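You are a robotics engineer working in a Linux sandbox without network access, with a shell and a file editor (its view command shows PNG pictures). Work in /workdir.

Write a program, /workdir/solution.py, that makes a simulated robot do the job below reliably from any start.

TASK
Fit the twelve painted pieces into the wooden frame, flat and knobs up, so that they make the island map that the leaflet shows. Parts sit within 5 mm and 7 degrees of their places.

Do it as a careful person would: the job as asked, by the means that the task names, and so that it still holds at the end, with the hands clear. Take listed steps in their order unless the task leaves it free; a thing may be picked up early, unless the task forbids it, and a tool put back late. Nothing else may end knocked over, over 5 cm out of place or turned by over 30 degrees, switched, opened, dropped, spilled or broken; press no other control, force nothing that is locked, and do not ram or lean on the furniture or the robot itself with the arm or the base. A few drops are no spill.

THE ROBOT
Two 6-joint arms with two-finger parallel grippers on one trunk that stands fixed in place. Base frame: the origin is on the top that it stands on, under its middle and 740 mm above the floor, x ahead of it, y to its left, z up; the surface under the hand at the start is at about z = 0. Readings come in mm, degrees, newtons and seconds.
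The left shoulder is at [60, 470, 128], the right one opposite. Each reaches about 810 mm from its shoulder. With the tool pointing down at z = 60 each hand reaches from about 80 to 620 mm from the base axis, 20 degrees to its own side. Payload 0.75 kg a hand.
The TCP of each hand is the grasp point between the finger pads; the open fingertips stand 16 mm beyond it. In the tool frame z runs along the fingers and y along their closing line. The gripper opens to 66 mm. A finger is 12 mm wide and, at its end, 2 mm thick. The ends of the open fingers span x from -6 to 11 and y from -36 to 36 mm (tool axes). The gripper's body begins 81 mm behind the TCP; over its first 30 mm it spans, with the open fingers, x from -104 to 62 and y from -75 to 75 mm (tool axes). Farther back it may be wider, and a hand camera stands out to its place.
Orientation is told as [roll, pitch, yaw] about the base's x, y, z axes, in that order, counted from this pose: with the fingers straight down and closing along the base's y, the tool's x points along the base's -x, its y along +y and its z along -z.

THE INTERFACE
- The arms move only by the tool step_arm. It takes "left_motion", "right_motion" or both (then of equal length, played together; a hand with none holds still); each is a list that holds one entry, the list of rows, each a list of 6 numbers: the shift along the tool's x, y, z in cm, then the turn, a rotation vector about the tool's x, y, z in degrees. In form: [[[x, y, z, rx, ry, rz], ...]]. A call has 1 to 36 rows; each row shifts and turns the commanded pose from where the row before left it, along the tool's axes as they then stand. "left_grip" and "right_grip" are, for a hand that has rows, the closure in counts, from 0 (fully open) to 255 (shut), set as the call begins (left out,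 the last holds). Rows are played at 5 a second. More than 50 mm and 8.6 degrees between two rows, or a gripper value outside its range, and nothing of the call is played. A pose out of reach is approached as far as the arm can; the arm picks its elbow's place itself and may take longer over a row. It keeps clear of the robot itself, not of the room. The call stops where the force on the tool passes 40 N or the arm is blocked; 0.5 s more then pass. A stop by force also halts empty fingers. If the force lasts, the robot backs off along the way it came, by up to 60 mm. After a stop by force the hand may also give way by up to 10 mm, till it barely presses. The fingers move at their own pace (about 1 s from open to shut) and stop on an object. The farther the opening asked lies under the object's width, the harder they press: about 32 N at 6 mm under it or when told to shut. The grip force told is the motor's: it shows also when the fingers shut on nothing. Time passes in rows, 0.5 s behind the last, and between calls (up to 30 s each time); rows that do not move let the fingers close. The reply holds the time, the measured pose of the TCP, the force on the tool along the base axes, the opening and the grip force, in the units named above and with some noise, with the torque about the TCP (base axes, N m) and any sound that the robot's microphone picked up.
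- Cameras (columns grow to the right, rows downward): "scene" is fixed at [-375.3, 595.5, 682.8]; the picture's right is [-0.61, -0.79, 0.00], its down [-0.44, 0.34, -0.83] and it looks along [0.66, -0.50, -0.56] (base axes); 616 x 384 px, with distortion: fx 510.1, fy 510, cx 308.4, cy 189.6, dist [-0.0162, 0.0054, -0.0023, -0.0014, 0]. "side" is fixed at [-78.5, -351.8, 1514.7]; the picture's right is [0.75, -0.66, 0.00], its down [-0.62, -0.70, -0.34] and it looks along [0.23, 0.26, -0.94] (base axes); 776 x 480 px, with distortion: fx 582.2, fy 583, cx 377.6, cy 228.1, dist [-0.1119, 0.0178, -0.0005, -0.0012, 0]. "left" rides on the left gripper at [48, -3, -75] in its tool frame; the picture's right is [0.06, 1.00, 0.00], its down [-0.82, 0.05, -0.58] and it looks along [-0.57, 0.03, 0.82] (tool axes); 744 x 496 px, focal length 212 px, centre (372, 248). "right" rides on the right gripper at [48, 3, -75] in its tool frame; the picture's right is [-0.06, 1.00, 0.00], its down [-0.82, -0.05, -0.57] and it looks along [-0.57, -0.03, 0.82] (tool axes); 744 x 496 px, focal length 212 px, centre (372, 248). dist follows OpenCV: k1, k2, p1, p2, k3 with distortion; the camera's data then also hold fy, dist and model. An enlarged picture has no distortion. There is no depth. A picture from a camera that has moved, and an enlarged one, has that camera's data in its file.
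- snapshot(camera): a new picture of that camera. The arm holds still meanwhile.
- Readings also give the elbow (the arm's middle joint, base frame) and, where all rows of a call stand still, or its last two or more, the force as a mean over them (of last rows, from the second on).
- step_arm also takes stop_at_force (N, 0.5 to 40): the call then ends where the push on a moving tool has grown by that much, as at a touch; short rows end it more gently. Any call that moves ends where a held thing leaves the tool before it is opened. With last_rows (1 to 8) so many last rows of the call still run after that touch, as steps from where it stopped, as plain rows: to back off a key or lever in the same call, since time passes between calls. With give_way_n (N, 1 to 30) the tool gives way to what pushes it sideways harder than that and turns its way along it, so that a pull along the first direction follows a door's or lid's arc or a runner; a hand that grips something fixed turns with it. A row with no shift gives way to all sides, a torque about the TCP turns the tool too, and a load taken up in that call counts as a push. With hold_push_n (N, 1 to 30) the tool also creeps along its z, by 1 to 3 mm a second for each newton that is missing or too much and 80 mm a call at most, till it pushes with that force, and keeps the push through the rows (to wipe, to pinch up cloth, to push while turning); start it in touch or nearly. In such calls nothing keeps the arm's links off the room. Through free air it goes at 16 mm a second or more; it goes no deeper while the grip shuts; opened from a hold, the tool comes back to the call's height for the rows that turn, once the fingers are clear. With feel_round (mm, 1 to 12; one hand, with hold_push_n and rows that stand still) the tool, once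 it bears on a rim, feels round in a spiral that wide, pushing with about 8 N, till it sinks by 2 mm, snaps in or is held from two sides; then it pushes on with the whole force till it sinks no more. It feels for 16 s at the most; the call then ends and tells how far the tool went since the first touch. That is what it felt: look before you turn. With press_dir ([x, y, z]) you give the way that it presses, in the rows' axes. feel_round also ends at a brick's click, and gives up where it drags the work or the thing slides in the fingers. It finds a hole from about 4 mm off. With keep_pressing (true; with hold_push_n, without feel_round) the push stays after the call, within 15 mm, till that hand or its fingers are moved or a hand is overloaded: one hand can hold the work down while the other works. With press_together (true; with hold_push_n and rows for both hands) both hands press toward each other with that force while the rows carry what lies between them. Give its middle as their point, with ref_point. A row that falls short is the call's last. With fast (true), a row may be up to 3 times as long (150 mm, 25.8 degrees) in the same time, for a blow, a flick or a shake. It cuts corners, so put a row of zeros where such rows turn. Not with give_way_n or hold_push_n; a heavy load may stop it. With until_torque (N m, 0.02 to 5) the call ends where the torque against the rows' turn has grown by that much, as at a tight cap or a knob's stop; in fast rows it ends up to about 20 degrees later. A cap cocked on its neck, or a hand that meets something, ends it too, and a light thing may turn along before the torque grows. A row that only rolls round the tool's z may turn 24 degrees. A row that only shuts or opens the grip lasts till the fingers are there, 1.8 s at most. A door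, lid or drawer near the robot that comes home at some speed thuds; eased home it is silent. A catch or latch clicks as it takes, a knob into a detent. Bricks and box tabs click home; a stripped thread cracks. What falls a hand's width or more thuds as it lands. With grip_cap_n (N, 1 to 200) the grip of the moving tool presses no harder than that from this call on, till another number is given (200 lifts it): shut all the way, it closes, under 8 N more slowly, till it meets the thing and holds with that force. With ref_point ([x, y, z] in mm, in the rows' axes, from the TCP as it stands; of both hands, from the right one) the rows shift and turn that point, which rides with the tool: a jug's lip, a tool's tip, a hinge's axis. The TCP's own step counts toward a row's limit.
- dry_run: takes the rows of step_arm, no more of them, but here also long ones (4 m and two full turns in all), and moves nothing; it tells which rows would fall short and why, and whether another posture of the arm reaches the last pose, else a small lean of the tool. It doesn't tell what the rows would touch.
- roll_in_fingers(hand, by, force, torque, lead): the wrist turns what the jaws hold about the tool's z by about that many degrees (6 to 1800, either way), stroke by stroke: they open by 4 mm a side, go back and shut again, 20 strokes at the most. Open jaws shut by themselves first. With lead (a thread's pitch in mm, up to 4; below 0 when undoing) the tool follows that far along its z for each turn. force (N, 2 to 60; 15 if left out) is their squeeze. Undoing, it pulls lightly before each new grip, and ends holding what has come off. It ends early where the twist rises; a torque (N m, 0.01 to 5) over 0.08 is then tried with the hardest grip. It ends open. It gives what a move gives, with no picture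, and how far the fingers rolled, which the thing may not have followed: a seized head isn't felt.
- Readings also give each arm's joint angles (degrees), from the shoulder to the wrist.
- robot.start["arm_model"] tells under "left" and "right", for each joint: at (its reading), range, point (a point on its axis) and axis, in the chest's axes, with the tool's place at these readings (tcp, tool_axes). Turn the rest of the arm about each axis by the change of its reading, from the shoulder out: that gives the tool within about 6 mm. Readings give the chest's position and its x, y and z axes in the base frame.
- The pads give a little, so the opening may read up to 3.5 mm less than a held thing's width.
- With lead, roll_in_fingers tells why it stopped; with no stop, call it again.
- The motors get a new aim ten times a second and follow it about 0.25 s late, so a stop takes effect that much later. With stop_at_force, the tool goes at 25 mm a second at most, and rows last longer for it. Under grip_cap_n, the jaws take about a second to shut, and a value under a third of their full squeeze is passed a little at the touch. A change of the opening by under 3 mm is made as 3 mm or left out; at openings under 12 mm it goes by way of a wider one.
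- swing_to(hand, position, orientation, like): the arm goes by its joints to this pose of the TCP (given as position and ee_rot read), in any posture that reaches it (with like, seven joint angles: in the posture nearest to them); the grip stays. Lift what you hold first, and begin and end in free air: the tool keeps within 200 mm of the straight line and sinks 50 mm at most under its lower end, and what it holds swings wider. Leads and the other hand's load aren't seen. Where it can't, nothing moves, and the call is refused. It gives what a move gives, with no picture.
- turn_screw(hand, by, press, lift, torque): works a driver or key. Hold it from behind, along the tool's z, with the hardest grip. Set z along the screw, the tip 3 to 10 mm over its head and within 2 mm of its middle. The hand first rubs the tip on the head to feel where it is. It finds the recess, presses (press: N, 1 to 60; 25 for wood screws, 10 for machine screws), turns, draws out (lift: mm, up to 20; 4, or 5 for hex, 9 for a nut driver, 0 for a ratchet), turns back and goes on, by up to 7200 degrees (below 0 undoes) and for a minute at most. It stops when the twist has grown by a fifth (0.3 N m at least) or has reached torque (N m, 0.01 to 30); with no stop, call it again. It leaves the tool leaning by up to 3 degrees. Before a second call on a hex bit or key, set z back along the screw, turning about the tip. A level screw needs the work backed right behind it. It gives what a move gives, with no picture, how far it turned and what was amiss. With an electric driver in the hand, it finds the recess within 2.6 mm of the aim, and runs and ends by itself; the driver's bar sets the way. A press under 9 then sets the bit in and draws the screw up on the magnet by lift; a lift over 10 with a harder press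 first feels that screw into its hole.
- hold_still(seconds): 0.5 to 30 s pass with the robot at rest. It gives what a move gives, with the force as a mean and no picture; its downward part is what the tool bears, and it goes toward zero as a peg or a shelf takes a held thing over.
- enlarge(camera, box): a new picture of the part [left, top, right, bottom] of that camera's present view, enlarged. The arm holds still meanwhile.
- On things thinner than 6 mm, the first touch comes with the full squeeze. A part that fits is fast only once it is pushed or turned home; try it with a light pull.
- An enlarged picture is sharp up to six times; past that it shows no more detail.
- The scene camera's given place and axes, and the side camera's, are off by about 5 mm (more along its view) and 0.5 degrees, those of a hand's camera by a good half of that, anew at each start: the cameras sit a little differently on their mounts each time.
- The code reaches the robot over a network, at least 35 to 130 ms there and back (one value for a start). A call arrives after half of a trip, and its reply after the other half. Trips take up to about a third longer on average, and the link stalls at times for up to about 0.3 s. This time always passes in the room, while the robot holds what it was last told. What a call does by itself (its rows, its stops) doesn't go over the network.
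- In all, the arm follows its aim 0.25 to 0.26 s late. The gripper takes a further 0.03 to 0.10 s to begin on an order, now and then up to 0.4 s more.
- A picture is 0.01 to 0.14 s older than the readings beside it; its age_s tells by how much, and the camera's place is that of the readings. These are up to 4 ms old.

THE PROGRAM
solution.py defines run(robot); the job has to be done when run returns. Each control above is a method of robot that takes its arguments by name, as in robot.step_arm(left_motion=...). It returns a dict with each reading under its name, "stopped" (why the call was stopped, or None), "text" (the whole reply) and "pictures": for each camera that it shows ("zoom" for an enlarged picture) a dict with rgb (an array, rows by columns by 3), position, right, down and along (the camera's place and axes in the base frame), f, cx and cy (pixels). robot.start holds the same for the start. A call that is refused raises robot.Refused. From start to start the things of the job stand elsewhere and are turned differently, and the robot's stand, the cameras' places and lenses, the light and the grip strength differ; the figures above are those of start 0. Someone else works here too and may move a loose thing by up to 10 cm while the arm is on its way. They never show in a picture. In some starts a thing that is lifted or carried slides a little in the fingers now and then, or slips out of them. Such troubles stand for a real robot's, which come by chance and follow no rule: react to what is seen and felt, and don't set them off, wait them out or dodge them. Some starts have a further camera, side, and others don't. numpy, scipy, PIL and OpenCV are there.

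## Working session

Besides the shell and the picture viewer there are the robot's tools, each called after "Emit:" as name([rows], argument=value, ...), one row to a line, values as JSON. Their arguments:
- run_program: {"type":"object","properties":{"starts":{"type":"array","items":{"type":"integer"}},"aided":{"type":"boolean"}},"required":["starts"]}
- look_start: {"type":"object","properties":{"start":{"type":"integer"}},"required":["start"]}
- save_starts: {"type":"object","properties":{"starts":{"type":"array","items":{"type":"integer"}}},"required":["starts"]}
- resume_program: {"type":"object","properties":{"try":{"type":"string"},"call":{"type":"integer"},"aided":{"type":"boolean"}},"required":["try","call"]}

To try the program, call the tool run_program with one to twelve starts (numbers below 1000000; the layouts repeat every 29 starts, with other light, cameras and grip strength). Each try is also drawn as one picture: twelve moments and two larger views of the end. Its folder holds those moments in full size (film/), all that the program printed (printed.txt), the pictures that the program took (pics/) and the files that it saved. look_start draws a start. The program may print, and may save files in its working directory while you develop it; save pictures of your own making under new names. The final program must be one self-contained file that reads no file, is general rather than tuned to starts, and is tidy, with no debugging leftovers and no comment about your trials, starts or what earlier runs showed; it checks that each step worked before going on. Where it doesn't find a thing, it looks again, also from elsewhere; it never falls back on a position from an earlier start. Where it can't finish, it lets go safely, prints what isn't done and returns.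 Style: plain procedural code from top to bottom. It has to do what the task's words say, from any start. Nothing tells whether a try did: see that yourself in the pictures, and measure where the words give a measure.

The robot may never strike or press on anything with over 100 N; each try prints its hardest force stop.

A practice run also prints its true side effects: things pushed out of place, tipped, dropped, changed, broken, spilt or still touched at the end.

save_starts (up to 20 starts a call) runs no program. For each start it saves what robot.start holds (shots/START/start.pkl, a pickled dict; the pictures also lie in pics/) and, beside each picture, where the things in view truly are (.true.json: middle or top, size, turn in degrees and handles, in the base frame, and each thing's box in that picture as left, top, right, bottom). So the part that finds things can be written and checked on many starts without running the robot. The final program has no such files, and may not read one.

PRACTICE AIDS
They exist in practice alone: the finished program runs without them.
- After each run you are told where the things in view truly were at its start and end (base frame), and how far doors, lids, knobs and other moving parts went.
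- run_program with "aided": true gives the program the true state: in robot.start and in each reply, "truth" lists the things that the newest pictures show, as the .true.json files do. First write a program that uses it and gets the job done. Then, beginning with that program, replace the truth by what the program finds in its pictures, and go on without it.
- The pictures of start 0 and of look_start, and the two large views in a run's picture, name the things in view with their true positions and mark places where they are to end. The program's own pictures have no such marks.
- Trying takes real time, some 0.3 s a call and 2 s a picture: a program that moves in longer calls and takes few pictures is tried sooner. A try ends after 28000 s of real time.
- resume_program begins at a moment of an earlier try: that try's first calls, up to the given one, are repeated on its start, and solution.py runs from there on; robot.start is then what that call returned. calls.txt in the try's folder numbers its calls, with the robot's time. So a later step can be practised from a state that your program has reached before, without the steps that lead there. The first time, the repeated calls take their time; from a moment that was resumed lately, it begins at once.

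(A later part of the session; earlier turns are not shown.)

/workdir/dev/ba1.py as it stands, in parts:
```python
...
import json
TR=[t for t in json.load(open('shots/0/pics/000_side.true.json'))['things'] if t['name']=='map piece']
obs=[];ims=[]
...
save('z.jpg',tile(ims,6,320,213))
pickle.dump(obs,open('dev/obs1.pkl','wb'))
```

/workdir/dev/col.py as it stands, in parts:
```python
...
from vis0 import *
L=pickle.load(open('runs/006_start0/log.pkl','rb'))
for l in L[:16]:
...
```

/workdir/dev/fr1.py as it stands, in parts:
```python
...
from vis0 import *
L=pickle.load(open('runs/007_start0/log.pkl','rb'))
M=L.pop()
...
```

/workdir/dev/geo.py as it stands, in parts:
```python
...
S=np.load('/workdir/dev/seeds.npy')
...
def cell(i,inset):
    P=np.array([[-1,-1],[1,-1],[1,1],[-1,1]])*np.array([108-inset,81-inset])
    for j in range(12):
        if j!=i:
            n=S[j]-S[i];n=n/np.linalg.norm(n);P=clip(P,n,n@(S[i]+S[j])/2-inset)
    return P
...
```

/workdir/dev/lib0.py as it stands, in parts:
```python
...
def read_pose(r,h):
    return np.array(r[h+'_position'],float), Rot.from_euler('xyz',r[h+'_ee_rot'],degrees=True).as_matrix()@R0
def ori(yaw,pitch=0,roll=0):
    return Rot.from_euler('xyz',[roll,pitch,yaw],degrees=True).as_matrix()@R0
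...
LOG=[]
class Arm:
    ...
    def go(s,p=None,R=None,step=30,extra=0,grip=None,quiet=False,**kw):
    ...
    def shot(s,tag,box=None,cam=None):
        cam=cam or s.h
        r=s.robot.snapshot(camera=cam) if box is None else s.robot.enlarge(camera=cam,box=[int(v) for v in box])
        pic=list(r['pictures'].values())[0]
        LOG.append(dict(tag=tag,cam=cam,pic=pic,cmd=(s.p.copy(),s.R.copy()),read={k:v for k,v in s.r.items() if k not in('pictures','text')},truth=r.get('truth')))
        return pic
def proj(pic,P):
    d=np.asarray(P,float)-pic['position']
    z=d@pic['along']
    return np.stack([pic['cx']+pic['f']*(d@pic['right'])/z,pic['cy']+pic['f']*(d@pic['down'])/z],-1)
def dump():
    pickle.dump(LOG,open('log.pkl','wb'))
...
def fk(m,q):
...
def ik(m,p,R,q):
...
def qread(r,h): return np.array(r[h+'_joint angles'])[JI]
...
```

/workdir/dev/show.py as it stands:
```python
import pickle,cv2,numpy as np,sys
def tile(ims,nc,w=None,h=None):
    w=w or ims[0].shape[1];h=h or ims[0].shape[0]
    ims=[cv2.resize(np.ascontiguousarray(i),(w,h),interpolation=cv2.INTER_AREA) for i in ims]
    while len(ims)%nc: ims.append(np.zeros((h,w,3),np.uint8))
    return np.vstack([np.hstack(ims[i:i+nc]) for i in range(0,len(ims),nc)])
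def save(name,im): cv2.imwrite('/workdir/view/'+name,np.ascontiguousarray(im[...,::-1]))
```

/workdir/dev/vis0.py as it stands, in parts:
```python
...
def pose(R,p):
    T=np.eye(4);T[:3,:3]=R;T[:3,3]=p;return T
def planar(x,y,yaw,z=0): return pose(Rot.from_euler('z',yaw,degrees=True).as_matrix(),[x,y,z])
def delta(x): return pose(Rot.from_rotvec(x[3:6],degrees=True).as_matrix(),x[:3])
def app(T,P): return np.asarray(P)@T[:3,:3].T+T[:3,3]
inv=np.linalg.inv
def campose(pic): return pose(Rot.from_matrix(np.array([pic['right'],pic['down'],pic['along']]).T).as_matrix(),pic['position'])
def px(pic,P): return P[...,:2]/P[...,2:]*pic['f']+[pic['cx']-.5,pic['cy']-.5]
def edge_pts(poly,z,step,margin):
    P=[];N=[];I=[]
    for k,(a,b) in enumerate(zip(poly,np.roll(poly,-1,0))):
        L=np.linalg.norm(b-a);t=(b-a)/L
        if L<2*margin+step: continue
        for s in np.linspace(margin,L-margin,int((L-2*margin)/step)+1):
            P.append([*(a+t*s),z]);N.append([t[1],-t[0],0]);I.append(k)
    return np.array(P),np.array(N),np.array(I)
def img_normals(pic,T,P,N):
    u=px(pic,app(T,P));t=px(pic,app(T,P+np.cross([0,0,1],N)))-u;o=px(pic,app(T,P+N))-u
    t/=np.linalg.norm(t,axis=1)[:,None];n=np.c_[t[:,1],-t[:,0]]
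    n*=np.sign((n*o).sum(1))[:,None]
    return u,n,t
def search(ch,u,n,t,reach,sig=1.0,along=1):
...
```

View /workdir/view/z.jpg

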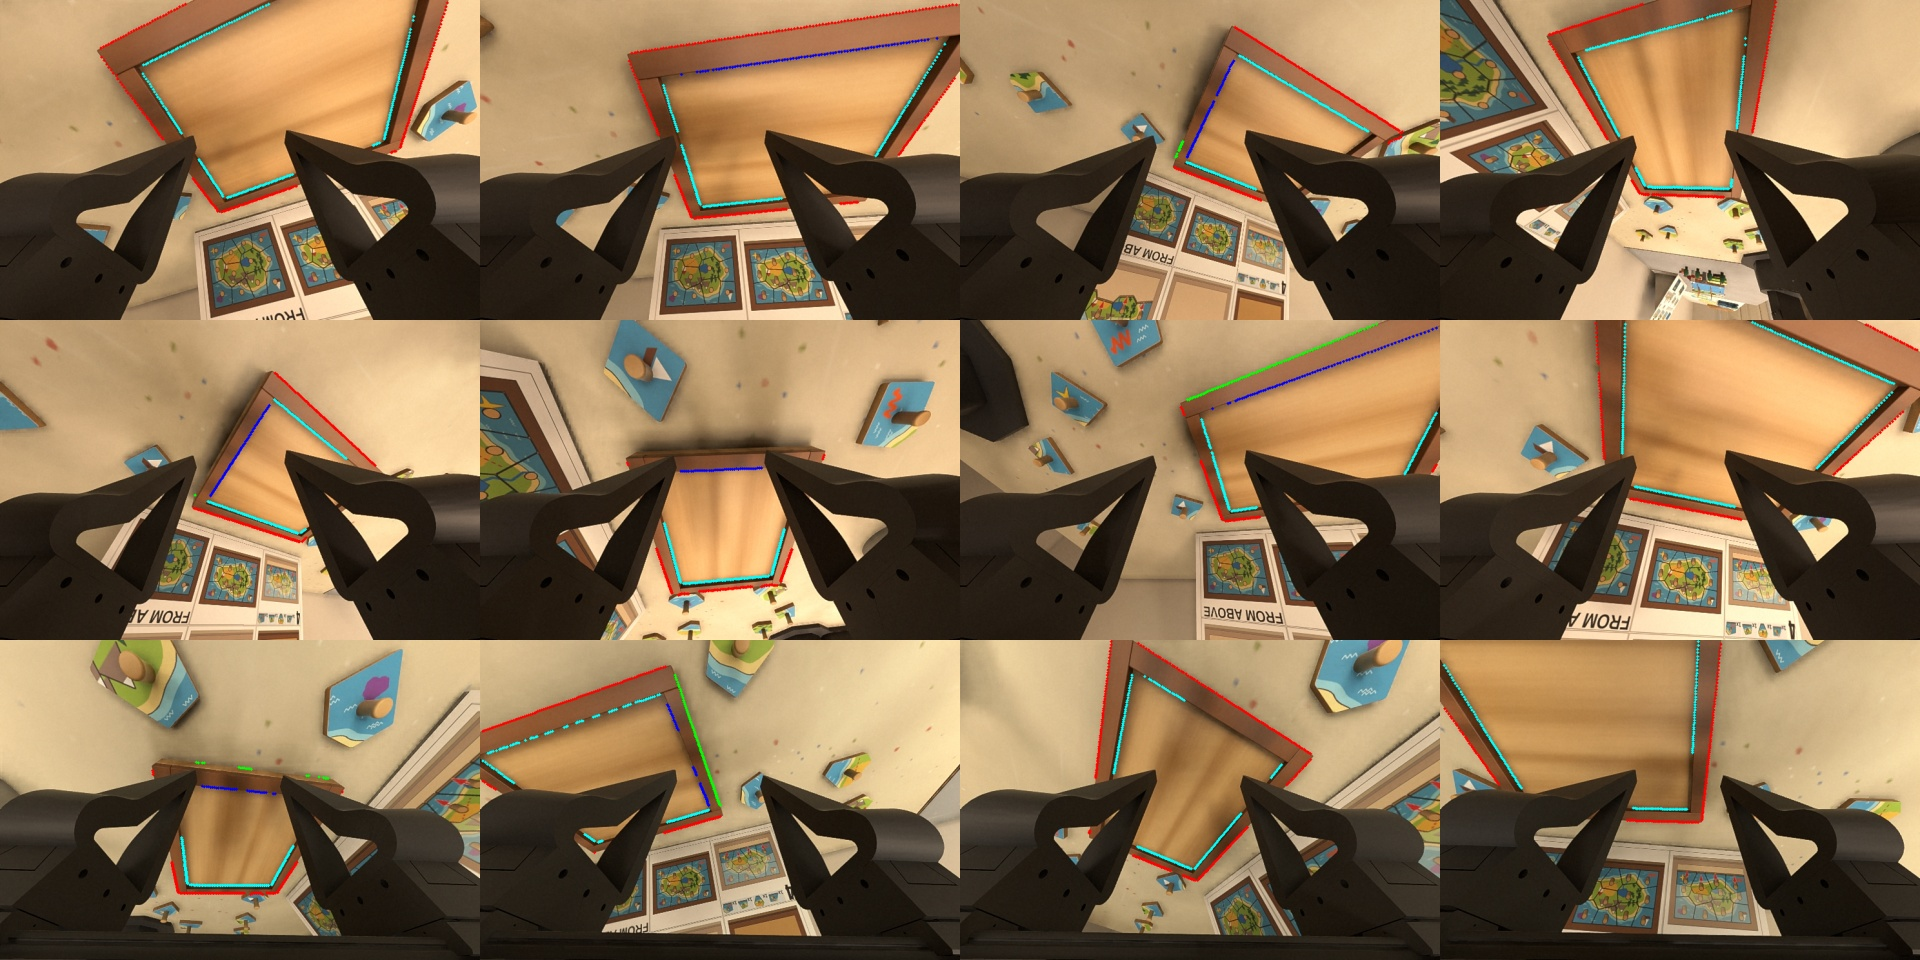

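```bash
cd /workdir; cat > dev/an2.py <<'E'
import sys;sys.path.insert(0,'dev')
from show import *
from vis0 import *
from lib0 import *
out,M=pickle.load(open('dev/obs2.pkl','rb'))
np.set_printoptions(linewidth=200,suppress=True,precision=2)
for h in('right','left'):
    m=M['m'][h];O=[o for o in out if o['h']==h]
    Xs=[inv(pose(*read_pose(o['read'],h)[::-1]))@o['C'] for o in O]
    X=pose(Rot.from_matrix([x[:3,:3] for x in Xs]).mean().as_matrix(),np.mean([x[:3,3] for x in Xs],0));print(X.round(4))
    for o in O:
        q0=qread(o['read'],h);T=o['C']@inv(X)
        o['q']=ik(m,T[:3,3],T[:3,:3],q0);o['qc']=ik(m,*o['cmd'],q0);T=o['Ct']@inv(X);o['qt']=ik(m,T[:3,3],T[:3,:3],q0);o['q0']=q0
    print('q-q0',np.mean([o['q']-o['q0'] for o in O],0),np.std([o['q']-o['q0'] for o in O],0))
    for o in O:
        if o['tag']=='r': print(o['q'].round(0),'read-cmd',o['q']-o['qc'],'true-read',o['qt']-o['q'])
    if h=='right':
      for j in range(6):
        J=[o for o in O if o['tag']==f'j{j}'];b=J[-1]['qc'][j]
        print('joint',j);print(' cmd ',np.array([o['qc'][j]-b for o in J]));print(' read',np.array([o['q'][j]-b for o in J]));print(' t-r ',np.array([o['qt'][j]-o['q'][j] for o in J]))
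pickle.dump((out,M),open('dev/obs3.pkl','wb'))
E
python3 dev/an2.py
```

```text
[[ -0.06  -0.82  -0.57  47.95]
 [  1.    -0.05  -0.04   2.76]
 [  0.    -0.58   0.82 -75.33]
 [  0.     0.     0.     1.  ]]
q-q0 [ 0.01  0.    0.01  0.01 -0.04  0.01] [0.04 0.04 0.04 0.03 0.04 0.04]
[ 52.  15. 101.   8.  60.  67.] read-cmd [-0.32 -1.    0.83 -0.06  0.04 -0.45] true-read [ 1.37 -0.08  0.04 -2.22 -0.88  1.36]
[ 57.   8. 104. -10.  66. -41.] read-cmd [-0.16  0.36  0.06  0.17 -0.32  0.07] true-read [ 1.01 -0.6   0.84 -2.16 -1.49  1.  ]
[54. 22. 80.  5. 81. 50.] read-cmd [ 0.15 -0.9   0.98 -0.   -0.65 -0.23] true-read [  0.33  12.75 -21.63   0.22  17.09   5.5 ]
[ 56.  14. 103.   4.  63.  58.] read-cmd [-0.2   0.65 -0.41  0.32  0.19 -0.01] true-read [ 1.35 -0.08  0.13 -2.15 -0.99  1.27]
[ 56.  14.  88.  -1.  81. -51.] read-cmd [-0.15 -0.73  0.72  0.04 -0.39  0.16] true-read [ 1.09 -0.34  0.48 -2.13 -1.29  0.96]
[ 56.  16.  97.  -3.  66. -17.] read-cmd [-0.39 -0.41 -0.52  0.23  0.28 -0.2 ] true-read [ 1.24 -0.33  0.46 -2.33 -1.23  1.29]
[ 53.   6. 100.  -2.  75.  27.] read-cmd [-0.22  0.75 -0.44  0.19 -0.27 -0.33] true-read [ 3.22 -1.46  2.86 -4.43 -3.62  4.  ]
[ 54.  13.  98.   5.  67. -44.] read-cmd [-0.12 -0.73  0.73  0.25 -0.18  0.05] true-read [-3.2   3.5  -5.04  3.44  4.51 -4.5 ]
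[ 57.   9. 100.  -0.  81.  46.] read-cmd [-0.15  0.62 -0.18  0.06 -0.35 -0.28] true-read [ 1.33 -0.15  0.25 -2.09 -0.99  1.19]
[ 62.  11. 100.  -6.  62. -19.] read-cmd [-0.17 -0.63  0.15 -0.11 -0.38  0.29] true-read [ 1.2  -0.37  0.53 -2.34 -1.3   1.28]
[57. 15. 99.  3. 62.  0.] read-cmd [-0.06 -0.56  0.18  0.12  0.17 -0.51] true-read [ 1.29 -0.3   0.48 -2.3  -1.3   1.28]
[ 51.   2. 115.   7.  59.  54.] read-cmd [-0.12  0.59 -0.24  0.26 -0.27 -0.84] true-read [ 1.47 -0.07  0.14 -2.25 -1.    1.4 ]
[ 47.   4. 109.   9.  67.   9.] read-cmd [-0.11 -0.61  0.67  0.36 -0.42 -0.11] true-read [ 1.1  -0.2   0.16 -1.92 -0.79  0.92]
[49. 15. 91.  5. 74.  4.] read-cmd [-0.18 -0.6   0.61  0.38 -0.35  0.29] true-read [-4.1   6.57 -8.59  4.12  7.47 -4.91]
[ 50.   7. 104.   8.  69. -54.] read-cmd [-0.25  0.52  0.05  0.22 -0.37 -0.18] true-read [ 1.05 -0.49  0.7  -2.14 -1.46  0.97]
[ 47.  17.  98.   0.  75. -45.] read-cmd [ 0.06 -0.73  0.92  0.3  -0.84 -0.33] true-read [ 1.   -0.57  0.84 -2.12 -1.48  0.87]
[ 56.  -1. 110.  -4.  69. -29.] read-cmd [-0.6   0.3  -0.08  0.25 -0.03 -0.56] true-read [ 1.13 -0.46  0.62 -2.1  -1.31  1.04]
[ 45.   9. 106.   8.  65.  -9.] read-cmd [-0.04 -0.51  0.53  0.41 -0.08 -0.55] true-read [-0.62  1.71 -2.42 -0.    2.05 -1.36]
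[ 57.   9. 101.   1.  78.  73.] read-cmd [-0.39 -0.71  0.81  0.04 -0.39 -0.26] true-read [ 1.59 -0.27  0.63 -2.34 -1.58  1.53]
[52. 17. 85.  2. 86. 63.] read-cmd [-0.23 -0.29  0.36  0.07 -0.29 -0.11] true-read [ 1.32 -0.15  0.24 -2.11 -0.98  1.25]
[60.  8. 98. -5. 71.  8.] read-cmd [-0.16  0.68 -0.07  0.06 -0.14  0.18] true-read [ 1.32 -0.24  0.33 -2.31 -1.07  1.31]
[53. 20. 91.  2. 69. 35.] read-cmd [-0.1  -0.55  0.88  0.03 -0.47 -0.26] true-read [ 1.37 -0.31  0.49 -2.31 -1.18  1.33]
joint 0
 cmd  [ 0.4  0.8  1.2  1.6  2.   1.6  1.2  0.8  0.4  0.  -0.4 -0.8 -1.2 -1.6 -1.2 -0.8 -0.4  0. ]
 read [-0.03  0.42  0.91  1.38  1.62  1.58  1.2   0.8   0.4  -0.02 -0.39 -0.64 -1.04 -1.49 -1.49 -1.07 -0.63 -0.27]
 t-r  [1.39 1.36 1.33 1.33 1.39 1.32 1.34 1.35 1.35 1.38 1.38 1.39 1.38 1.4  1.4  1.4  1.4  1.37]
joint 1
 cmd  [ 0.4  0.8  1.2  1.6  2.   1.6  1.2  0.8  0.4 -0.  -0.4 -0.8 -1.2 -1.6 -1.2 -0.8 -0.4  0. ]
 read [ 0.28  0.45  0.48  0.9   1.3   1.33  1.35  1.33  1.16  1.12  0.5   0.06 -0.36 -0.83 -0.83 -0.84 -0.83 -0.72]
 t-r  [-0.24 -0.29 -0.22 -0.23 -0.23 -0.21 -0.23 -0.23 -0.22 -0.22 -0.22 -0.25 -0.25 -0.22 -0.25 -0.25 -0.26 -0.25]
joint 2
 cmd  [ 0.4  0.8  1.2  1.6  2.   1.6  1.2  0.8  0.4 -0.  -0.4 -0.8 -1.2 -1.6 -1.2 -0.8 -0.4  0. ]
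 read [ 0.24  0.68  1.09  1.52  1.87  1.87  1.64  1.36  0.78  0.51 -0.06 -0.29 -0.68 -0.76 -0.79 -0.78 -0.38 -0.32]
 t-r  [0.39 0.39 0.34 0.33 0.37 0.38 0.36 0.37 0.39 0.35 0.4  0.37 0.35 0.38 0.36 0.43 0.37 0.37]
joint 3
 cmd  [ 0.6  1.2  1.8  2.4  3.   2.4  1.8  1.2  0.6 -0.  -0.6 -1.2 -1.8 -2.4 -1.8 -1.2 -0.6  0. ]
 read [ 0.58  1.01  2.03  2.02  2.97  2.53  2.01  1.53  1.11  0.22 -0.26 -0.68 -1.49 -1.96 -1.58 -1.19 -0.78  0.22]
 t-r  [-2.29 -2.29 -2.28 -2.26 -2.25 -2.27 -2.26 -2.26 -2.27 -2.29 -2.29 -2.31 -2.34 -2.34 -2.34 -2.29 -2.31 -2.28]
joint 4
 cmd  [ 0.6  1.2  1.8  2.4  3.   2.4  1.8  1.2  0.6 -0.  -0.6 -1.2 -1.8 -2.4 -1.8 -1.2 -0.6  0. ]
 read [ 0.05  0.82  0.84  1.7   2.47  2.11  1.67  0.79  0.55 -0.33 -0.62 -1.43 -1.5  -2.84 -2.58 -1.82 -1.4  -0.58]
 t-r  [-1.14 -1.12 -1.12 -1.16 -1.13 -1.1  -1.14 -1.1  -1.18 -1.15 -1.14 -1.12 -1.12 -1.15 -1.12 -1.05 -1.18 -1.18]
joint 5
 cmd  [ 0.6  1.2  1.8  2.4  3.   2.4  1.8  1.2  0.6 -0.  -0.6 -1.2 -1.8 -2.4 -1.8 -1.2 -0.6  0. ]
 read [ 0.33  0.7   1.41  1.86  2.6   2.25  1.86  0.93  0.54 -0.09 -0.73 -1.43 -1.75 -2.46 -2.02 -1.63 -0.92 -0.47]
 t-r  [1.33 1.33 1.37 1.35 1.32 1.32 1.37 1.35 1.36 1.36 1.35 1.36 1.34 1.31 1.32 1.34 1.35 1.32]
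[[  0.06  -0.82  -0.57  47.9 ]
 [  1.     0.05   0.03  -2.31]
 [ -0.    -0.58   0.82 -75.02]
 [  0.     0.     0.     1.  ]]
q-q0 [ 0.01 -0.03  0.05  0.01 -0.03 -0.  ] [0.02 0.04 0.07 0.03 0.04 0.04]
[60. 38. 60.  0. 88. 27.] read-cmd [ 0.03 -0.44  0.36 -0.23  0.09  0.2 ] true-read [-0.38 -0.81  0.05  0.11  2.5   0.71]
[58. 44. 45.  5. 97.  2.] read-cmd [ 0.13  0.05 -0.31 -0.47  0.38  0.66] true-read [-1.16  0.39 -2.02  1.04  3.99  0.02]
[ 64.  25.  87.  -5.  66. -21.] read-cmd [-0.07  1.44 -0.61 -0.33  0.41  0.78] true-read [-1.41 -0.65 -0.38  1.06  3.11 -0.54]
[69. 30. 77. -4. 70.  6.] read-cmd [ 0.03 -0.16  0.31 -0.61  0.1  -0.  ] true-read [-1.08 -0.6  -0.3   0.92  3.04 -0.14]
[62. 44. 41. -2. 94. 74.] read-cmd [ 0.14  0.28 -0.62 -0.59  0.47  0.01] true-read [-0.58  0.73 -2.67  0.75  4.17  0.38]
[63. 24. 77. -7. 81. 45.] read-cmd [-0.35  1.52 -1.04  0.11  0.63 -0.02] true-read [-1.05 -0.24 -1.09  1.08  3.6  -0.23]
[ 58.  37.  61.   5.  85. -52.] read-cmd [-0.11 -0.08  0.06 -0.21  0.19  0.23] true-read [-1.49 -0.07 -1.21  1.02  3.56 -0.35]
[ 61.  32.  67.  -8.  84. -43.] read-cmd [-0.21  1.51 -0.77 -0.03  0.32 -0.27] true-read [-1.38 -0.03 -1.42  1.    3.55 -0.5 ]
[60. 45. 48.  4. 91. -7.] read-cmd [ 0.02  0.18 -0.43 -0.42  0.41 -0.22] true-read [-1.16 -0.08 -1.24  0.96  3.66 -0.2 ]
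[62. 21. 85. -1. 70.  7.] read-cmd [-0.14  1.54 -0.77  0.03  0.52 -0.12] true-read [-1.21 -0.59 -0.44  1.06  3.19 -0.3 ]
[67. 35. 56. -6. 83. 14.] read-cmd [ 0.01  0.5  -0.74 -0.24  0.62 -0.06] true-read [-0.87 -0.61 -0.18  0.85  2.82  0.08]
[57. 34. 68.  5. 77. 52.] read-cmd [-0.07  1.46 -0.68 -0.49  0.27  0.08] true-read [-0.8  -0.06 -1.26  0.79  3.55  0.32]
[62. 34. 60. -1. 91. 73.] read-cmd [-0.16  1.12 -0.17 -0.27  0.12 -0.08] true-read [-0.62  0.37 -1.78  0.7   3.66  0.21]
[ 65.  30.  79.   2.  67. -10.] read-cmd [-0.22  1.44 -0.58 -0.61  0.4   0.55] true-read [-1.34 -0.77 -0.06  1.16  3.03 -0.5 ]
[ 59.  44.  41.   3. 103. -19.] read-cmd [-0.08  0.07 -0.02 -0.22 -0.19  0.18] true-read [-1.18  0.46 -2.28  0.86  4.05 -0.03]
[67. 39. 52.  5. 90.  4.] read-cmd [ 0.14  2.01 -1.34 -0.53  0.9   0.04] true-read [-1.09 -0.37 -0.71  0.89  3.29 -0.04]
[64. 39. 53. -4. 91. 24.] read-cmd [-0.04  0.16 -0.22 -0.14  0.2  -0.29] true-read [-0.9  -0.15 -1.17  0.94  3.39 -0.04]
[ 69.  28.  80.  -8.  71. -13.] read-cmd [-0.2   1.45 -0.51 -0.14  0.31  0.46] true-read [-1.34 -0.76 -0.15  1.1   2.92 -0.49]
[63. 25. 77. -0. 85. 20.] read-cmd [-0.04  1.5  -0.12 -0.29  0.08 -0.25] true-read [-1.12 -0.72 -0.25  0.81  2.96 -0.25]
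[ 58.  27.  81.   3.  72. -31.] read-cmd [ 0.16 -0.22 -0.62 -0.63  0.58  0.32] true-read [-1.52 -0.3  -0.9   1.03  3.48 -0.29]
[54. 33. 65.  8. 85. 19.] read-cmd [-0.01  0.17 -0.55 -0.43  0.53  0.03] true-read [-1.1  -0.13 -1.16  0.93  3.61  0.01]
[57. 29. 69.  6. 84. 35.] read-cmd [-0.2   1.43 -1.   -0.01  0.52 -0.13] true-read [-1.   -0.14 -1.13  0.91  3.52  0.1 ]
```

```bash
cd /workdir; cat dev/lib0.py > solution.py; cat >> solution.py <<'E'
def run(robot):
    a=Arm(robot,'right'); b=Arm(robot,'left')
    b.go([250,550,200])
    h=a;m=robot.start['arm_model'][h.h]
    h.go([300,-100,90],ori(20),extra=1)
    q=ik(m,h.p,h.R,qread(h.r,h.h))
    def rec(tag,qq):
        LOG.append(dict(tag=tag,qc=qq.copy(),read={k:v for k,v in h.r.items() if k not in('pictures','text')}))
    for j in range(6):
        s=.05 if j<3 else .08
        for d in list(range(1,36))+list(range(34,-26,-1))+list(range(-24,1)):
            qq=q.copy();qq[j]+=d*s
            p,R,_=fk(m,qq);h.go(p,R,quiet=True);rec(f'j{j}',qq)
    LOG.append(dict(tag='model',m=robot.start['arm_model']))
    dump()
E
```

```text
(no output)
```

Emit:
run_program(starts=[1])

```text
start 1: the program ran to its end; ended at 588 s after 722 calls; force stops 0; side effects: none; picture: runs/008_start1/film.png
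truly, at the start (base frame, mm): map piece middle [474.0, -321.0, 14.0], turned -34.0 degrees; map piece middle [472.0, 253.0, 14.0], turned 128.0 degrees; map piece middle [198.0, -264.0, 14.0], turned -73.0 degrees; map piece middle [373.0, 151.0, 14.0], turned 24.0 degrees; map piece middle [247.0, -430.0, 14.0], turned 18.0 degrees; map piece middle [239.0, 267.0, 14.0], turned -66.0 degrees; map piece middle [149.0, 31.0, 14.0], turned 7.0 degrees; map piece middle [469.0, -573.0, 14.0], turned 64.0 degrees; map piece middle [366.0, -328.0, 14.0], turned 12.0 degrees; map piece middle [388.0, 371.0, 14.0], turned 56.0 degrees; map piece middle [601.0, 365.0, 14.0], turned -175.0 degrees; map piece middle [439.0, -419.0, 14.0], turned 164.0 degrees; puzzle frame middle [357.0, -60.0, 12.0], turned -90.0 degrees; map puzzle leaflet middle [602.0, -55.0, 133.0], turned -93.0 degrees
truly, at the end (base frame, mm): map piece middle [474.0, -321.0, 14.0], turned -34.0 degrees; map piece middle [472.0, 253.0, 14.0], turned 128.0 degrees; map piece middle [198.0, -264.0, 14.0], turned -73.0 degrees; map piece middle [373.0, 151.0, 14.0], turned 24.0 degrees; map piece middle [247.0, -430.0, 14.0], turned 18.0 degrees; map piece middle [239.0, 267.0, 14.0], turned -66.0 degrees; map piece middle [149.0, 31.0, 14.0], turned 7.0 degrees; map piece middle [469.0, -573.0, 14.0], turned 64.0 degrees; map piece middle [366.0, -328.0, 14.0], turned 12.0 degrees; map piece middle [388.0, 371.0, 14.0], turned 56.0 degrees; map piece middle [601.0, 365.0, 14.0], turned -175.0 degrees; map piece middle [439.0, -419.0, 14.0], turned 164.0 degrees; puzzle frame middle [357.0, -60.0, 12.0], turned -90.0 degrees; model tree middle [277.0, 738.0, 22.0], turned -90.0 degrees; model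 tree middle [337.0, 738.0, 22.0], turned -90.0 degrees; map puzzle leaflet middle [602.0, -55.0, 133.0], turned -93.0 degrees
left cmd [250. 550. 200.] off [-1.4  0.   1.6] [-1.2 -0.4  0. ] F [0.5, 0.2, 3.3] gap 66.1 None [] t 3.2 0.8
right cmd [ 300. -100.   90.] off [ 2.9 -0.1  3.9] [ 0.2 -0.2 -0.1] F [2.7, 2.7, 1.6] gap 66.1 None [] t 5.0 0.4
```

```bash
cd /workdir; python3 -c "import matplotlib" ; cat >> dev/show.py <<'E'
def plot(series,w=620,h=400,title='',xl=None,yl=None):
    im=np.full((h,w,3),255,np.uint8)
    X=np.concatenate([np.asarray(s[0],float) for s in series]);Y=np.concatenate([np.asarray(s[1],float) for s in series])
    x0,x1=xl or (X.min(),X.max()+1e-9);y0,y1=yl or (Y.min(),Y.max()+1e-9)
    f=lambda x,y:(int(45+(x-x0)/(x1-x0)*(w-55)),int(h-25-(y-y0)/(y1-y0)*(h-45)))
    def ticks(a,b):
        s=10**np.floor(np.log10((b-a)/4));s*=[k for k in(1,2,5,10) if (b-a)/(s*k)<11][0];return np.arange(np.ceil(a/s)*s,b,s)
    for x in ticks(x0,x1): cv2.line(im,f(x,y0),f(x,y1),(220,220,220));cv2.putText(im,f'{round(x,6):g}',(f(x,y0)[0]-12,h-8),0,.4,(0,0,0))
    for y in ticks(y0,y1): cv2.line(im,f(x0,y),f(x1,y),(220,220,220));cv2.putText(im,f'{round(y,6):g}',(2,f(x0,y)[1]+4),0,.4,(0,0,0))
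    cols=[(220,0,0),(0,150,0),(0,0,220),(200,130,0),(150,0,150),(0,150,150)]
    for k,s in enumerate(series):
        pts=[f(x,y) for x,y in zip(s[0],s[1])]
        if len(s)<3: cv2.polylines(im,[np.array(pts)],False,cols[k%6],1,cv2.LINE_AA)
        for p in pts: cv2.circle(im,p,2,cols[k%6],-1)
    cv2.putText(im,title,(50,14),0,.5,(0,0,0))
    return im
E
cat > dev/an4.py <<'E'
import sys;sys.path.insert(0,'dev')
from show import *
from lib0 import *
L=pickle.load(open('runs/008_start1/log.pkl','rb'));m=L.pop()['m']['right']
def qest(r,h='right'):
    q0=qread(r,h);p,R=read_pose(r,h);p0,R0_,J=fk(m,q0)
    e=np.r_[p-p0,Rot.from_matrix(R@R0_.T).as_rotvec(degrees=True)]
    w=np.array([1/.1]*3+[1/.05]*3)
    return q0+np.linalg.lstsq(np.r_[J*w[:,None],np.eye(6)/.04],np.r_[e*w,np.zeros(6)],rcond=None)[0]
ims=[]
for j in range(6):
    J=[l for l in L if l['tag']==f'j{j}'];b=J[-1]['qc'][j]
    ims.append(plot([([l['qc'][j]-b for l in J],[qest(l['read'])[j]-b for l in J])],title=f'j{j}'))
save('z.png',tile(ims,3))
E
python3 dev/an4.py
```

```text
Traceback (most recent call last):
  File "<string>", line 1, in <module>
    import matplotlib
ModuleNotFoundError: No module named 'matplotlib'
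```

View /workdir/view/z.png

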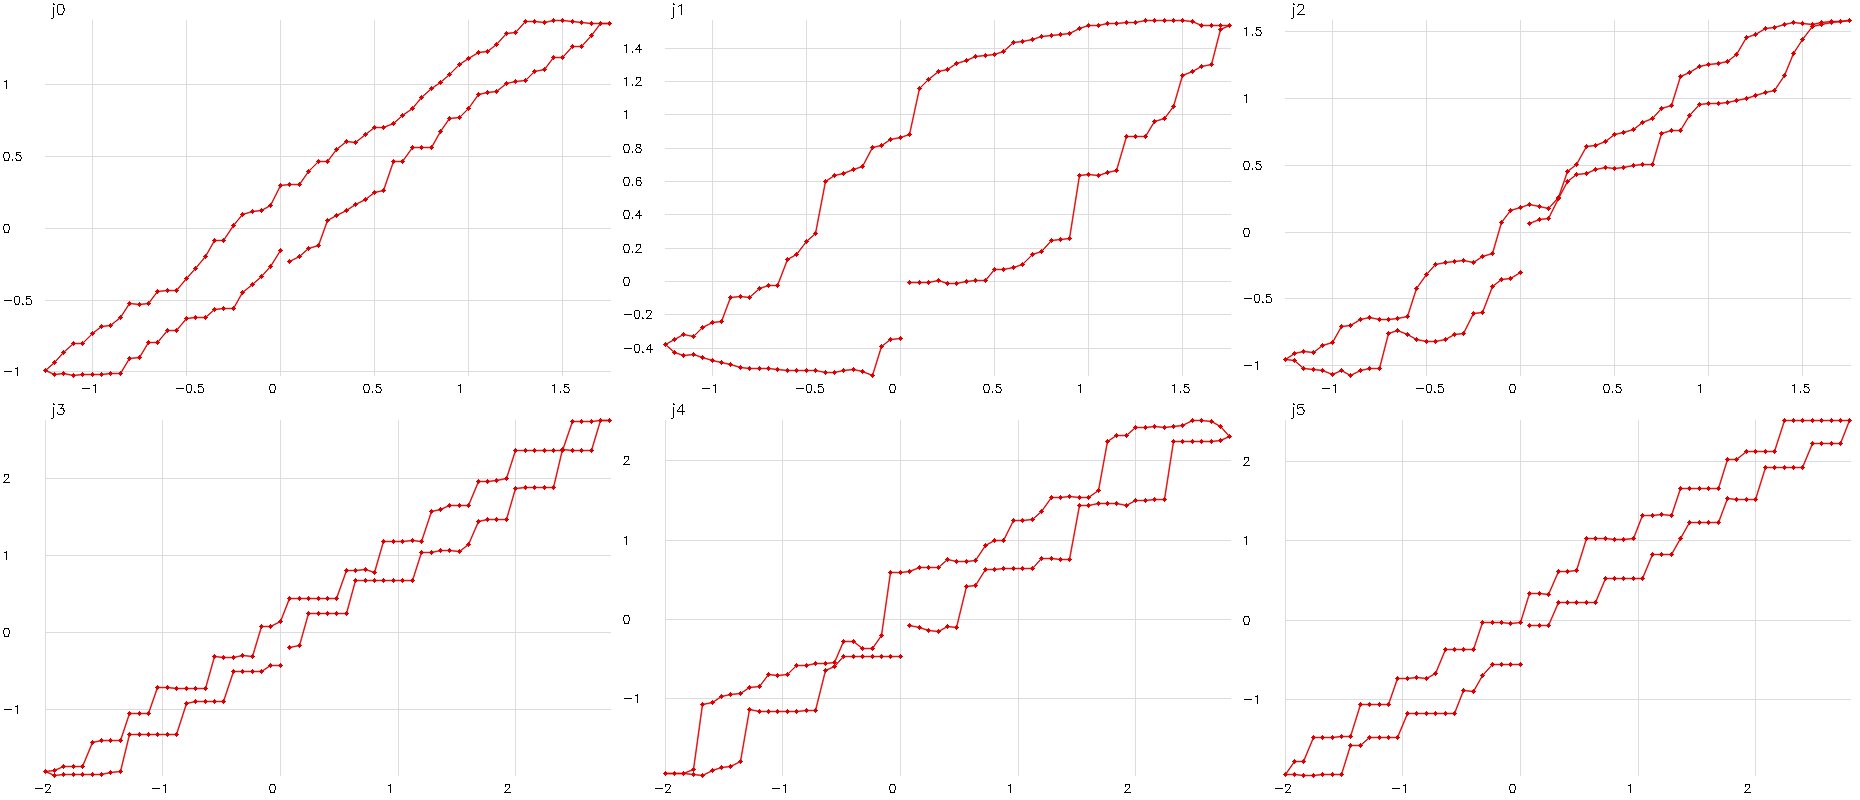

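```bash
cd /workdir; cat > dev/ba2.py <<'E'
import sys;sys.path.insert(0,'dev')
from show import *
from vis0 import *
import geo,json
from scipy.signal import fftconvolve
from scipy.ndimage import map_coordinates
np.set_printoptions(linewidth=200,suppress=True,precision=2)
TR=[t for t in json.load(open('shots/0/pics/000_side.true.json'))['things'] if t['name']=='map piece']
L=[l for l in pickle.load(open('runs/007_start0/log.pkl','rb')) if l['tag'][:2]=='ps']+[l for l in pickle.load(open('runs/006_start0/log.pkl','rb')) if l['tag'][:2]=='pz']
def colsearch(rgb,u,n,t,sc,reach):
    def samp(d): 
        q=(u+n*d).astype(np.float32);return cv2.remap(cv2.GaussianBlur(rgb,(0,0),1),q[:,None,0],q[:,None,1],cv2.INTER_LINEAR)[:,0]
    D=max(3,.8*sc)
    w=samp(-D)-samp(D);w/=np.linalg.norm(w,axis=1)[:,None]+1e-6
    o=np.arange(-reach-3,reach+3.01,.5);prof=0
    for s in(-1,0,1):
        q=(u[:,None]+o[None,:,None]*n[:,None]+s*t[:,None]).astype(np.float32)
        prof=prof+(cv2.remap(rgb,q[...,0],q[...,1],cv2.INTER_LINEAR)*w[:,None]).sum(2)/3
    g=-gaussian_filter1d(prof,2,axis=1,order=1,mode='nearest')*5
    k=g[:,6:-6].argmax(1)+6;i=np.arange(len(u));a,b,c=g[i,k-1],g[i,k],g[i,k+1]
    d=o[k]+.25*(a-c)/np.minimum(a-2*b+c,-1e-9)
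    return u+n*d[:,None],np.where((b>=a)&(b>=c),b,0)
obs=[];ims=[]
for l in L:
    i=int(l['tag'][2:]);pic=l['pic'];rgb=pic['rgb'].astype(np.float32)
    poly=geo.cell(i,.4);Q=geo.cell(i,2);bb=(Q.max(0)+Q.min(0))/2
    W=planar(*TR[i]['centre'][:2],TR[i]['yaw'])@planar(*-bb,0)
    T=inv(campose(pic))@W
    wb=np.median(rgb.reshape(-1,3),0);k=wb[1]/wb[0]
    ch=rgb[...,1]-k*rgb[...,0]
    m=(np.abs(np.log((rgb+9)/(rgb[...,1:2]+9))-np.log((wb+9)/(wb[1]+9))).sum(2)>.2).astype(np.float32)
    u=px(pic,app(T,np.c_[poly,np.full(len(poly),8)]));z=app(T,[*bb,8])[2];sc=pic['f']/z;side=l['tag'][1]=='s'
    tm=np.zeros(m.shape,np.float32);cv2.fillConvexPoly(tm,u.round().astype(np.int32),1)
    cc=fftconvolve(cv2.GaussianBlur(m,(0,0),3),tm[::-1,::-1],'same')
    yy,xx=np.indices(cc.shape);cc[np.hypot(xx-m.shape[1]//2,yy-m.shape[0]//2)>20*sc]=0
    y,x=np.unravel_index(cc.argmax(),cc.shape)
    sh=np.array([x-m.shape[1]//2,y-m.shape[0]//2])
    T=planar(*(sh*z/pic['f']),0)@T
    P,N,I=edge_pts(poly,8,.7,2.5)
    for it,reach in enumerate((6,4,2,1,.7,.6)):
        u,n,t=img_normals(pic,T,P,N)
        q,s=search(ch,u,n,t,max(reach*sc,2),1.0)
        ok=s>18
        if it>3:
            c=inv(T)[:3,3];wall=8*((c-P)*N).sum(1)/c[2]
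            q2,s2=colsearch(rgb,u,n,t,sc,max(reach*sc,2));use=~ok&(s2>25)&((wall<0)|(wall>2))
            q[use]=q2[use];ok|=use
        C=planar(*bb,0,8)
        def f(x):
            TT=T@C@delta(x)@inv(C);u,n,t=img_normals(pic,TT,P[ok],N[ok])
            return np.r_[((u-q[ok])*n).sum(1)/sc, x[3:5]*(10 if side else reach**2*.03),x[2]*(10 if side else 0)]
        r=least_squares(f,np.zeros(6),loss='cauchy',f_scale=max(.2,reach/6))
        T=T@C@delta(r.x)@inv(C)
    e=r.fun[:-3]
    print(l['tag'],l['cam'],ok.sum(),len(P),np.median(np.abs(e)).round(3),end=' | ')
    good=np.abs(e)<.6
    if good.sum()>150: obs.append(dict(i=i,cam=l['cam'],pic={k:v for k,v in pic.items() if k!='rgb'},T=T,q=q[ok][good],I=I[ok][good],W=W,bb=bb))
pickle.dump(obs,open('dev/obs1.pkl','wb'))
E
python3 dev/ba2.py
cat > dev/ba3.py <<'E'
import sys;sys.path.insert(0,'dev')
from show import *
from vis0 import *
import geo
np.set_printoptions(linewidth=200,suppress=True,precision=2)
obs=pickle.load(open('dev/obs1.pkl','rb'));S0=geo.S.copy()
obs=[o for o in obs if o['cam']!='scene' or len(sys.argv)>1]
fix=[o for o in obs if o['cam'] in('side','scene')];hand=[o for o in obs if o['cam'] not in('side','scene')]
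def res(x,det=False):
    geo.S=S0+x[:24].reshape(12,2);ins=.4+x[24];zt=8+x[25]
    polys=[geo.cell(i,ins) for i in range(12)]
    cams={'side':x[26:32],'scene':x[32:38]};pp=x[38:74].reshape(12,3);hp=x[74:].reshape(-1,6)
    out=[]
    for k,o in enumerate(fix+hand):
        C=planar(*o['bb'],0,8)
        if k<len(fix): T=inv(campose(o['pic'])@delta(cams[o['cam']]))@o['W']@C@planar(*pp[o['i']])@inv(C)
        else: T=o['T']@C@delta(hp[k-len(fix)])@inv(C)
        A=inv(T);d=np.c_[(o['q']-[o['pic']['cx']-.5,o['pic']['cy']-.5])/o['pic']['f'],np.ones(len(o['q']))]@A[:3,:3].T
        p=A[:2,3]+d[:,:2]*((zt-A[2,3])/d[:,2])[:,None]
        P=polys[o['i']];t=np.roll(P,-1,0)-P;t/=np.linalg.norm(t,axis=1)[:,None];n=np.c_[t[:,1],-t[:,0]]
        e=((p-P[o['I']])*n[o['I']]).sum(1);out.append(e)
    if det:return out
    return np.concatenate(out+[x[:24]*.2,x[25:26]*.1,pp.ravel()*.3,x[26:38]*[.01,.01,.01,.1,.1,.1,.01,.01,.01,.1,.1,.1]])
x=np.zeros(74+6*len(hand))
for fs in(5,.3,.08):
    r=least_squares(res,x,loss='soft_l1',f_scale=fs,max_nfev=25,diff_step=None);x=r.x
print('dS',x[:24]);print('inset',.4+x[24],'z',8+x[25],x[26:38]);print(x[38:74].reshape(12,3).T)
for o,e in zip(fix+hand,res(x,True)):print(o['i'],o['cam'],np.array([np.median(e[o['I']==k]) for k in set(o['I'])]),np.median(np.abs(e)).round(3))
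print(geo.S.round(2).tolist());np.save('dev/seeds2.npy',geo.S)
T=[(54,52),(64,61),(66,50),(59,60),(51,63),(68,59),(70,58),(52,62),(64,58),(66,50),(66,69),(63,46)]
for i in range(12):print(T[i],[np.ptp(geo.cell(i,.4+x[24]+r),axis=0)+2*r for r in(1.5,2)])
E
time python3 dev/ba3.py
```

```text
ps0 side 256 259 0.072 | ps1 side 266 271 0.181 | ps2 side 229 267 0.072 | ps3 side 262 275 0.039 | ps4 side 246 262 0.074 | ps5 side 261 264 0.066 | ps6 side 253 254 0.065 | ps7 side 226 253 0.075 | ps8 side 269 281 0.146 | ps9 side 259 269 0.05 | ps10 side 262 274 0.108 | ps11 side 255 258 0.14 | ps0 scene 227 259 0.062 | ps1 scene 263 271 0.098 | ps2 scene 64 267 0.038 | ps3 scene 265 275 0.028 | ps4 scene 257 262 0.041 | ps5 scene 264 264 0.056 | ps6 scene 191 254 0.182 | ps7 scene 237 253 0.035 | ps8 scene 45 281 0.324 | ps9 scene 268 269 0.061 | ps10 scene 171 274 0.077 | ps11 scene 98 258 0.064 | pz0 right 257 259 0.025 | pz0 right 257 259 0.015 | pz1 left 262 271 0.024 | pz1 left 238 271 0.027 | pz2 right 264 267 0.036 | pz2 right 242 267 0.028 | pz3 left 274 275 0.055 | pz3 left 274 275 0.029 | pz4 right 262 262 0.052 | pz4 right 249 262 0.027 | pz5 left 263 264 0.077 | pz5 left 255 264 0.058 | pz6 left 239 254 0.068 | pz6 left 219 254 0.042 | pz7 right 252 253 0.033 | pz7 right 245 253 0.036 | pz8 right 281 281 0.043 | pz8 right 269 281 0.03 | pz9 left 269 269 0.021 | pz9 left 269 269 0.021 | pz10 left 274 274 0.055 | pz10 left 273 274 0.07 | pz11 right 244 258 0.049 | pz11 right 258 258 0.013 | dS [-0.04  0.7   0.24  0.42 -0.49  0.39  0.33  0.15 -0.23 -0.36  0.33  0.18 -0.21 -0.19 -0.16  0.62 -0.57 -0.14  0.55 -0.32 -0.28 -0.47 -0.53 -0.83]
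inset 0.7481870578644128 z 8.034886754108914 [ 2.82 -2.21  5.55 -0.44 -0.02  0.13 -0.   -0.   -0.    0.    0.    0.  ]
[[-0.35  0.02  0.62 -0.18 -0.04  0.13  0.35  0.1   0.51  0.15  0.18  0.06]
 [-0.13 -0.74 -0.34 -0.34  0.04 -0.29  0.79 -0.37 -0.14  0.01  0.06 -0.08]
 [-0.33  0.21 -0.28  0.05  0.49 -0.01  0.15  0.13  0.43 -0.45 -0.05  0.46]]
0 side [0.02 0.   0.01 0.  ] 0.017
1 side [-0.03  0.01  0.01 -0.08  0.22  0.2 ] 0.041
2 side [ 0.01  0.19  0.04 -0.01] 0.029
3 side [ 0.   -0.01 -0.05  0.12 -0.12] 0.035
4 side [-0.06 -0.02 -0.   -0.02  0.  ] 0.026
5 side [-0.05 -0.01 -0.03 -0.   -0.02  0.02] 0.047
6 side [-0.15  0.18 -0.    0.01  0.07] 0.063
7 side [0.02 0.02 0.04 0.1  0.02] 0.032
8 side [-0.01 -0.01 -0.03  0.  ] 0.027
9 side [0.02 0.02 0.02 0.02] 0.027
10 side [-0.01 -0.03 -0.01 -0.   -0.03 -0.02] 0.025
11 side [ 0.01 -0.02  0.04 -0.02] 0.022
0 right [ 0.02 -0.01  0.01 -0.02] 0.021
0 right [ 0.01 -0.    0.   -0.01] 0.016
1 left [-0.01 -0.    0.   -0.04 -0.    0.18] 0.023
1 left [ 0.   -0.    0.01 -0.03  0.02] 0.025
2 right [ 0.   -0.01  0.01  0.  ] 0.017
2 right [ 0.  0. -0.  0.] 0.019
3 left [-0.01  0.01 -0.01  0.    0.02] 0.014
3 left [-0.   -0.   -0.   -0.    0.01] 0.017
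4 right [-0.    0.01  0.01 -0.    0.01] 0.017
4 right [ 0.    0.01  0.   -0.   -0.  ] 0.024
5 left [-0.    0.01 -0.04  0.05  0.01 -0.01] 0.03
5 left [-0.01  0.01 -0.01  0.03 -0.    0.03] 0.039
6 left [ 0.   -0.01  0.25 -0.01  0.    0.  ] 0.023
6 left [-0.02  0.02  0.01 -0.01  0.  ] 0.022
7 right [-0.01  0.02 -0.04  0.05  0.  ] 0.016
7 right [-0.    0.01 -0.01  0.02  0.  ] 0.025
8 right [-0.01 -0.    0.   -0.02  0.  ] 0.022
8 right [ 0.01 -0.03  0.02 -0.01 -0.01] 0.033
9 left [ 0.   -0.01  0.01 -0.  ] 0.012
9 left [-0.   -0.01 -0.   -0.  ] 0.018
10 left [ 0.05 -0.02 -0.01  0.02 -0.02 -0.01] 0.022
10 left [-0.01  0.01 -0.02  0.01 -0.02  0.01] 0.021
11 right [ 0.   -0.    0.01 -0.  ] 0.013
11 right [-0.  0.  0.  0.] 0.012
[[-84.16, 58.04], [-32.93, 46.94], [21.02, 62.95], [79.98, 51.95], [-88.15, 1.97], [-28.92, -5.98], [36.0, 12.99], [88.06, -8.95], [-74.14, -55.05], [-17.94, -62.09], [30.97, -40.1], [82.03, -63.09]]
(54, 52) [array([53.6 , 50.96]), array([53.48, 50.93])]
(64, 61) [array([63.41, 60.82]), array([63.34, 60.8 ])]
(66, 50) [array([65.86, 49.09]), array([65.58, 48.96])]
(59, 60) [array([58.39, 59.8 ]), array([58.35, 59.77])]
(51, 63) [array([50.63, 62.42]), array([50.6 , 62.24])]
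(68, 59) [array([67.17, 58.82]), array([67.1 , 58.75])]
(70, 58) [array([69.46, 57.4 ]), array([69.34, 57.3 ])]
(52, 62) [array([51.64, 61.18]), array([51.58, 61.05])]
(64, 58) [array([62.92, 57.65]), array([62.89, 57.6 ])]
(66, 50) [array([65.79, 49.18]), array([65.45, 49.11])]
(66, 69) [array([65.47, 68.26]), array([65.35, 68.23])]
(63, 46) [array([62.02, 45.6 ]), array([61.74, 45.56])]
real	0m36.013s
user	0m40.921s
sys	0m0.161s
```

```bash
cd /workdir; cp dev/seeds2.npy dev/seeds.npy; cat > dev/an5.py <<'E'
import sys;sys.path.insert(0,'dev')
from show import *
from vis0 import *
from lib0 import *
out,M=pickle.load(open('dev/obs3.pkl','rb'))
np.set_printoptions(linewidth=200,suppress=True,precision=2)
def lever(m,q):
    p,R,J=fk(m,q);return J[2]*180/np.pi/500
for h in('right','left'):
    m=M['m'][h];O=[o for o in out if o['h']==h and o['tag']=='r']
    med=np.median([o['qt']-o['q'] for o in O],0);O=[o for o in O if np.abs(o['qt']-o['q']-med)[[0,3,5]].max()<.9]
    for mode in range(3):
        def res(x):
            r=[]
            for o in O:
                p,R,_=fk(m,o['q']);X=inv(pose(R,p))@o['C']
                p,R,_=fk(m,o['q']+x[:6]+(mode>1)*x[12:18]*lever(m,o['q']))
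                C=pose(R,p)@delta(x[6:12]*(mode>0))@X
                r+=[*(o['Ct'][:3,3]-C[:3,3]),*Rot.from_matrix(o['Ct'][:3,:3]@C[:3,:3].T).as_rotvec(degrees=True)*3]
            return np.r_[r,x*.02]
        r=least_squares(res,np.zeros(18),loss='soft_l1',f_scale=.3);e=r.fun[:-18].reshape(-1,6)/[1,1,1,3,3,3]
        print(h,mode,r.x,'res',e.std(0))
E
python3 dev/an5.py
```

```text
right 0 [ 1.25 -0.27  0.4  -2.19 -1.18  1.19  0.    0.    0.    0.    0.    0.    0.    0.    0.    0.    0.    0.  ] res [0.57 1.07 0.44 0.11 0.14 0.04]
right 1 [ 1.13 -0.21  0.12 -2.05 -0.96  0.5   1.18  0.37  0.9   0.17 -0.04  0.5   0.    0.    0.    0.    0.    0.  ] res [0.43 0.44 0.44 0.05 0.14 0.03]
right 2 [ 1.12 -0.23  0.62 -2.05 -0.97  0.5   1.25  0.42  0.87  0.17 -0.03  0.5  -0.   -0.03  0.9  -0.29 -0.52  0.04] res [0.43 0.4  0.39 0.06 0.14 0.03]
left 0 [-1.07 -0.32 -0.81  0.92  3.32 -0.09  0.    0.    0.    0.    0.    0.    0.    0.    0.    0.    0.    0.  ] res [1.81 1.87 0.48 0.11 0.24 0.11]
left 1 [-1.08  0.6  -0.84  0.88  2.54 -0.05  3.29  0.22 -7.92  0.06 -0.14  0.04  0.    0.    0.    0.    0.    0.  ] res [1.02 0.97 0.47 0.09 0.23 0.07]
left 2 [-1.07  1.16 -0.99  0.88  2.43 -0.04  3.39  0.27 -8.65  0.06 -0.14  0.05  0.    0.5  -0.36  1.08  1.63 -0.13] res [1.   0.97 0.41 0.1  0.23 0.07]
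```

```bash
cd /workdir; cat dev/lib0.py > solution.py; cat >> solution.py <<'E'
def qest(m,r,h):
    q0=qread(r,h);p,R=read_pose(r,h);p0,R0_,J=fk(m,q0)
    e=np.r_[p-p0,Rot.from_matrix(R@R0_.T).as_rotvec(degrees=True)]
    w=np.array([1/.07]*3+[1/.05]*3)
    return q0+np.linalg.lstsq(np.r_[J*w[:,None],np.eye(6)/.04],np.r_[e*w,np.zeros(6)],rcond=None)[0]
def run(robot):
    a=Arm(robot,'right'); b=Arm(robot,'left')
    b.go([250,550,200])
    h=a;m=robot.start['arm_model'][h.h]
    h.go([300,-250,120],ori(0),extra=1)
    for cam in('side','scene'):
        s=robot.start['pictures'][cam]
        u=proj(s,[310,-250,230]);w=np.array(s['rgb'].shape[1::-1])/7
        h.shot('grip',[*(u-w),*(u+w)],cam=cam)
    h.shot('tips',[280,160,466,284])
    h.go([300,-100,90],ori(20),extra=1)
    rng=np.random.default_rng(0)
    c=ik(m,h.p,h.R,qread(h.r,h.h))
    def send(c,extra=0):
        p,R,_=fk(m,c);h.go(p,R,quiet=True,extra=extra);q=qest(m,h.r,h.h);LOG.append(dict(tag='s',c=c.copy(),q=q,t=h.r['time']));return q
    q=send(c)
    # single-joint moves of random size, from a relaxed or loaded state
    for trial in range(4):
        h.go([rng.uniform(280,400),rng.uniform(-140,-60),75],ori(rng.uniform(-40,100)),extra=1,quiet=True)
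        c=ik(m,h.p,h.R,qread(h.r,h.h));q=send(c);c0=c.copy()
        for k in range(60):
            c=c0+rng.uniform(-1,1,6)*[.7,1.6,1.2,0,0,1.2]*(rng.random(6)<1)*(c0*0+1) if k%2==0 else c+rng.uniform(-1,1,6)*[.3,.6,.5,0,0,.5]
            q=send(c)
    LOG.append(dict(tag='model',m=robot.start['arm_model']))
    dump()
E
```

```text
(no output)
```

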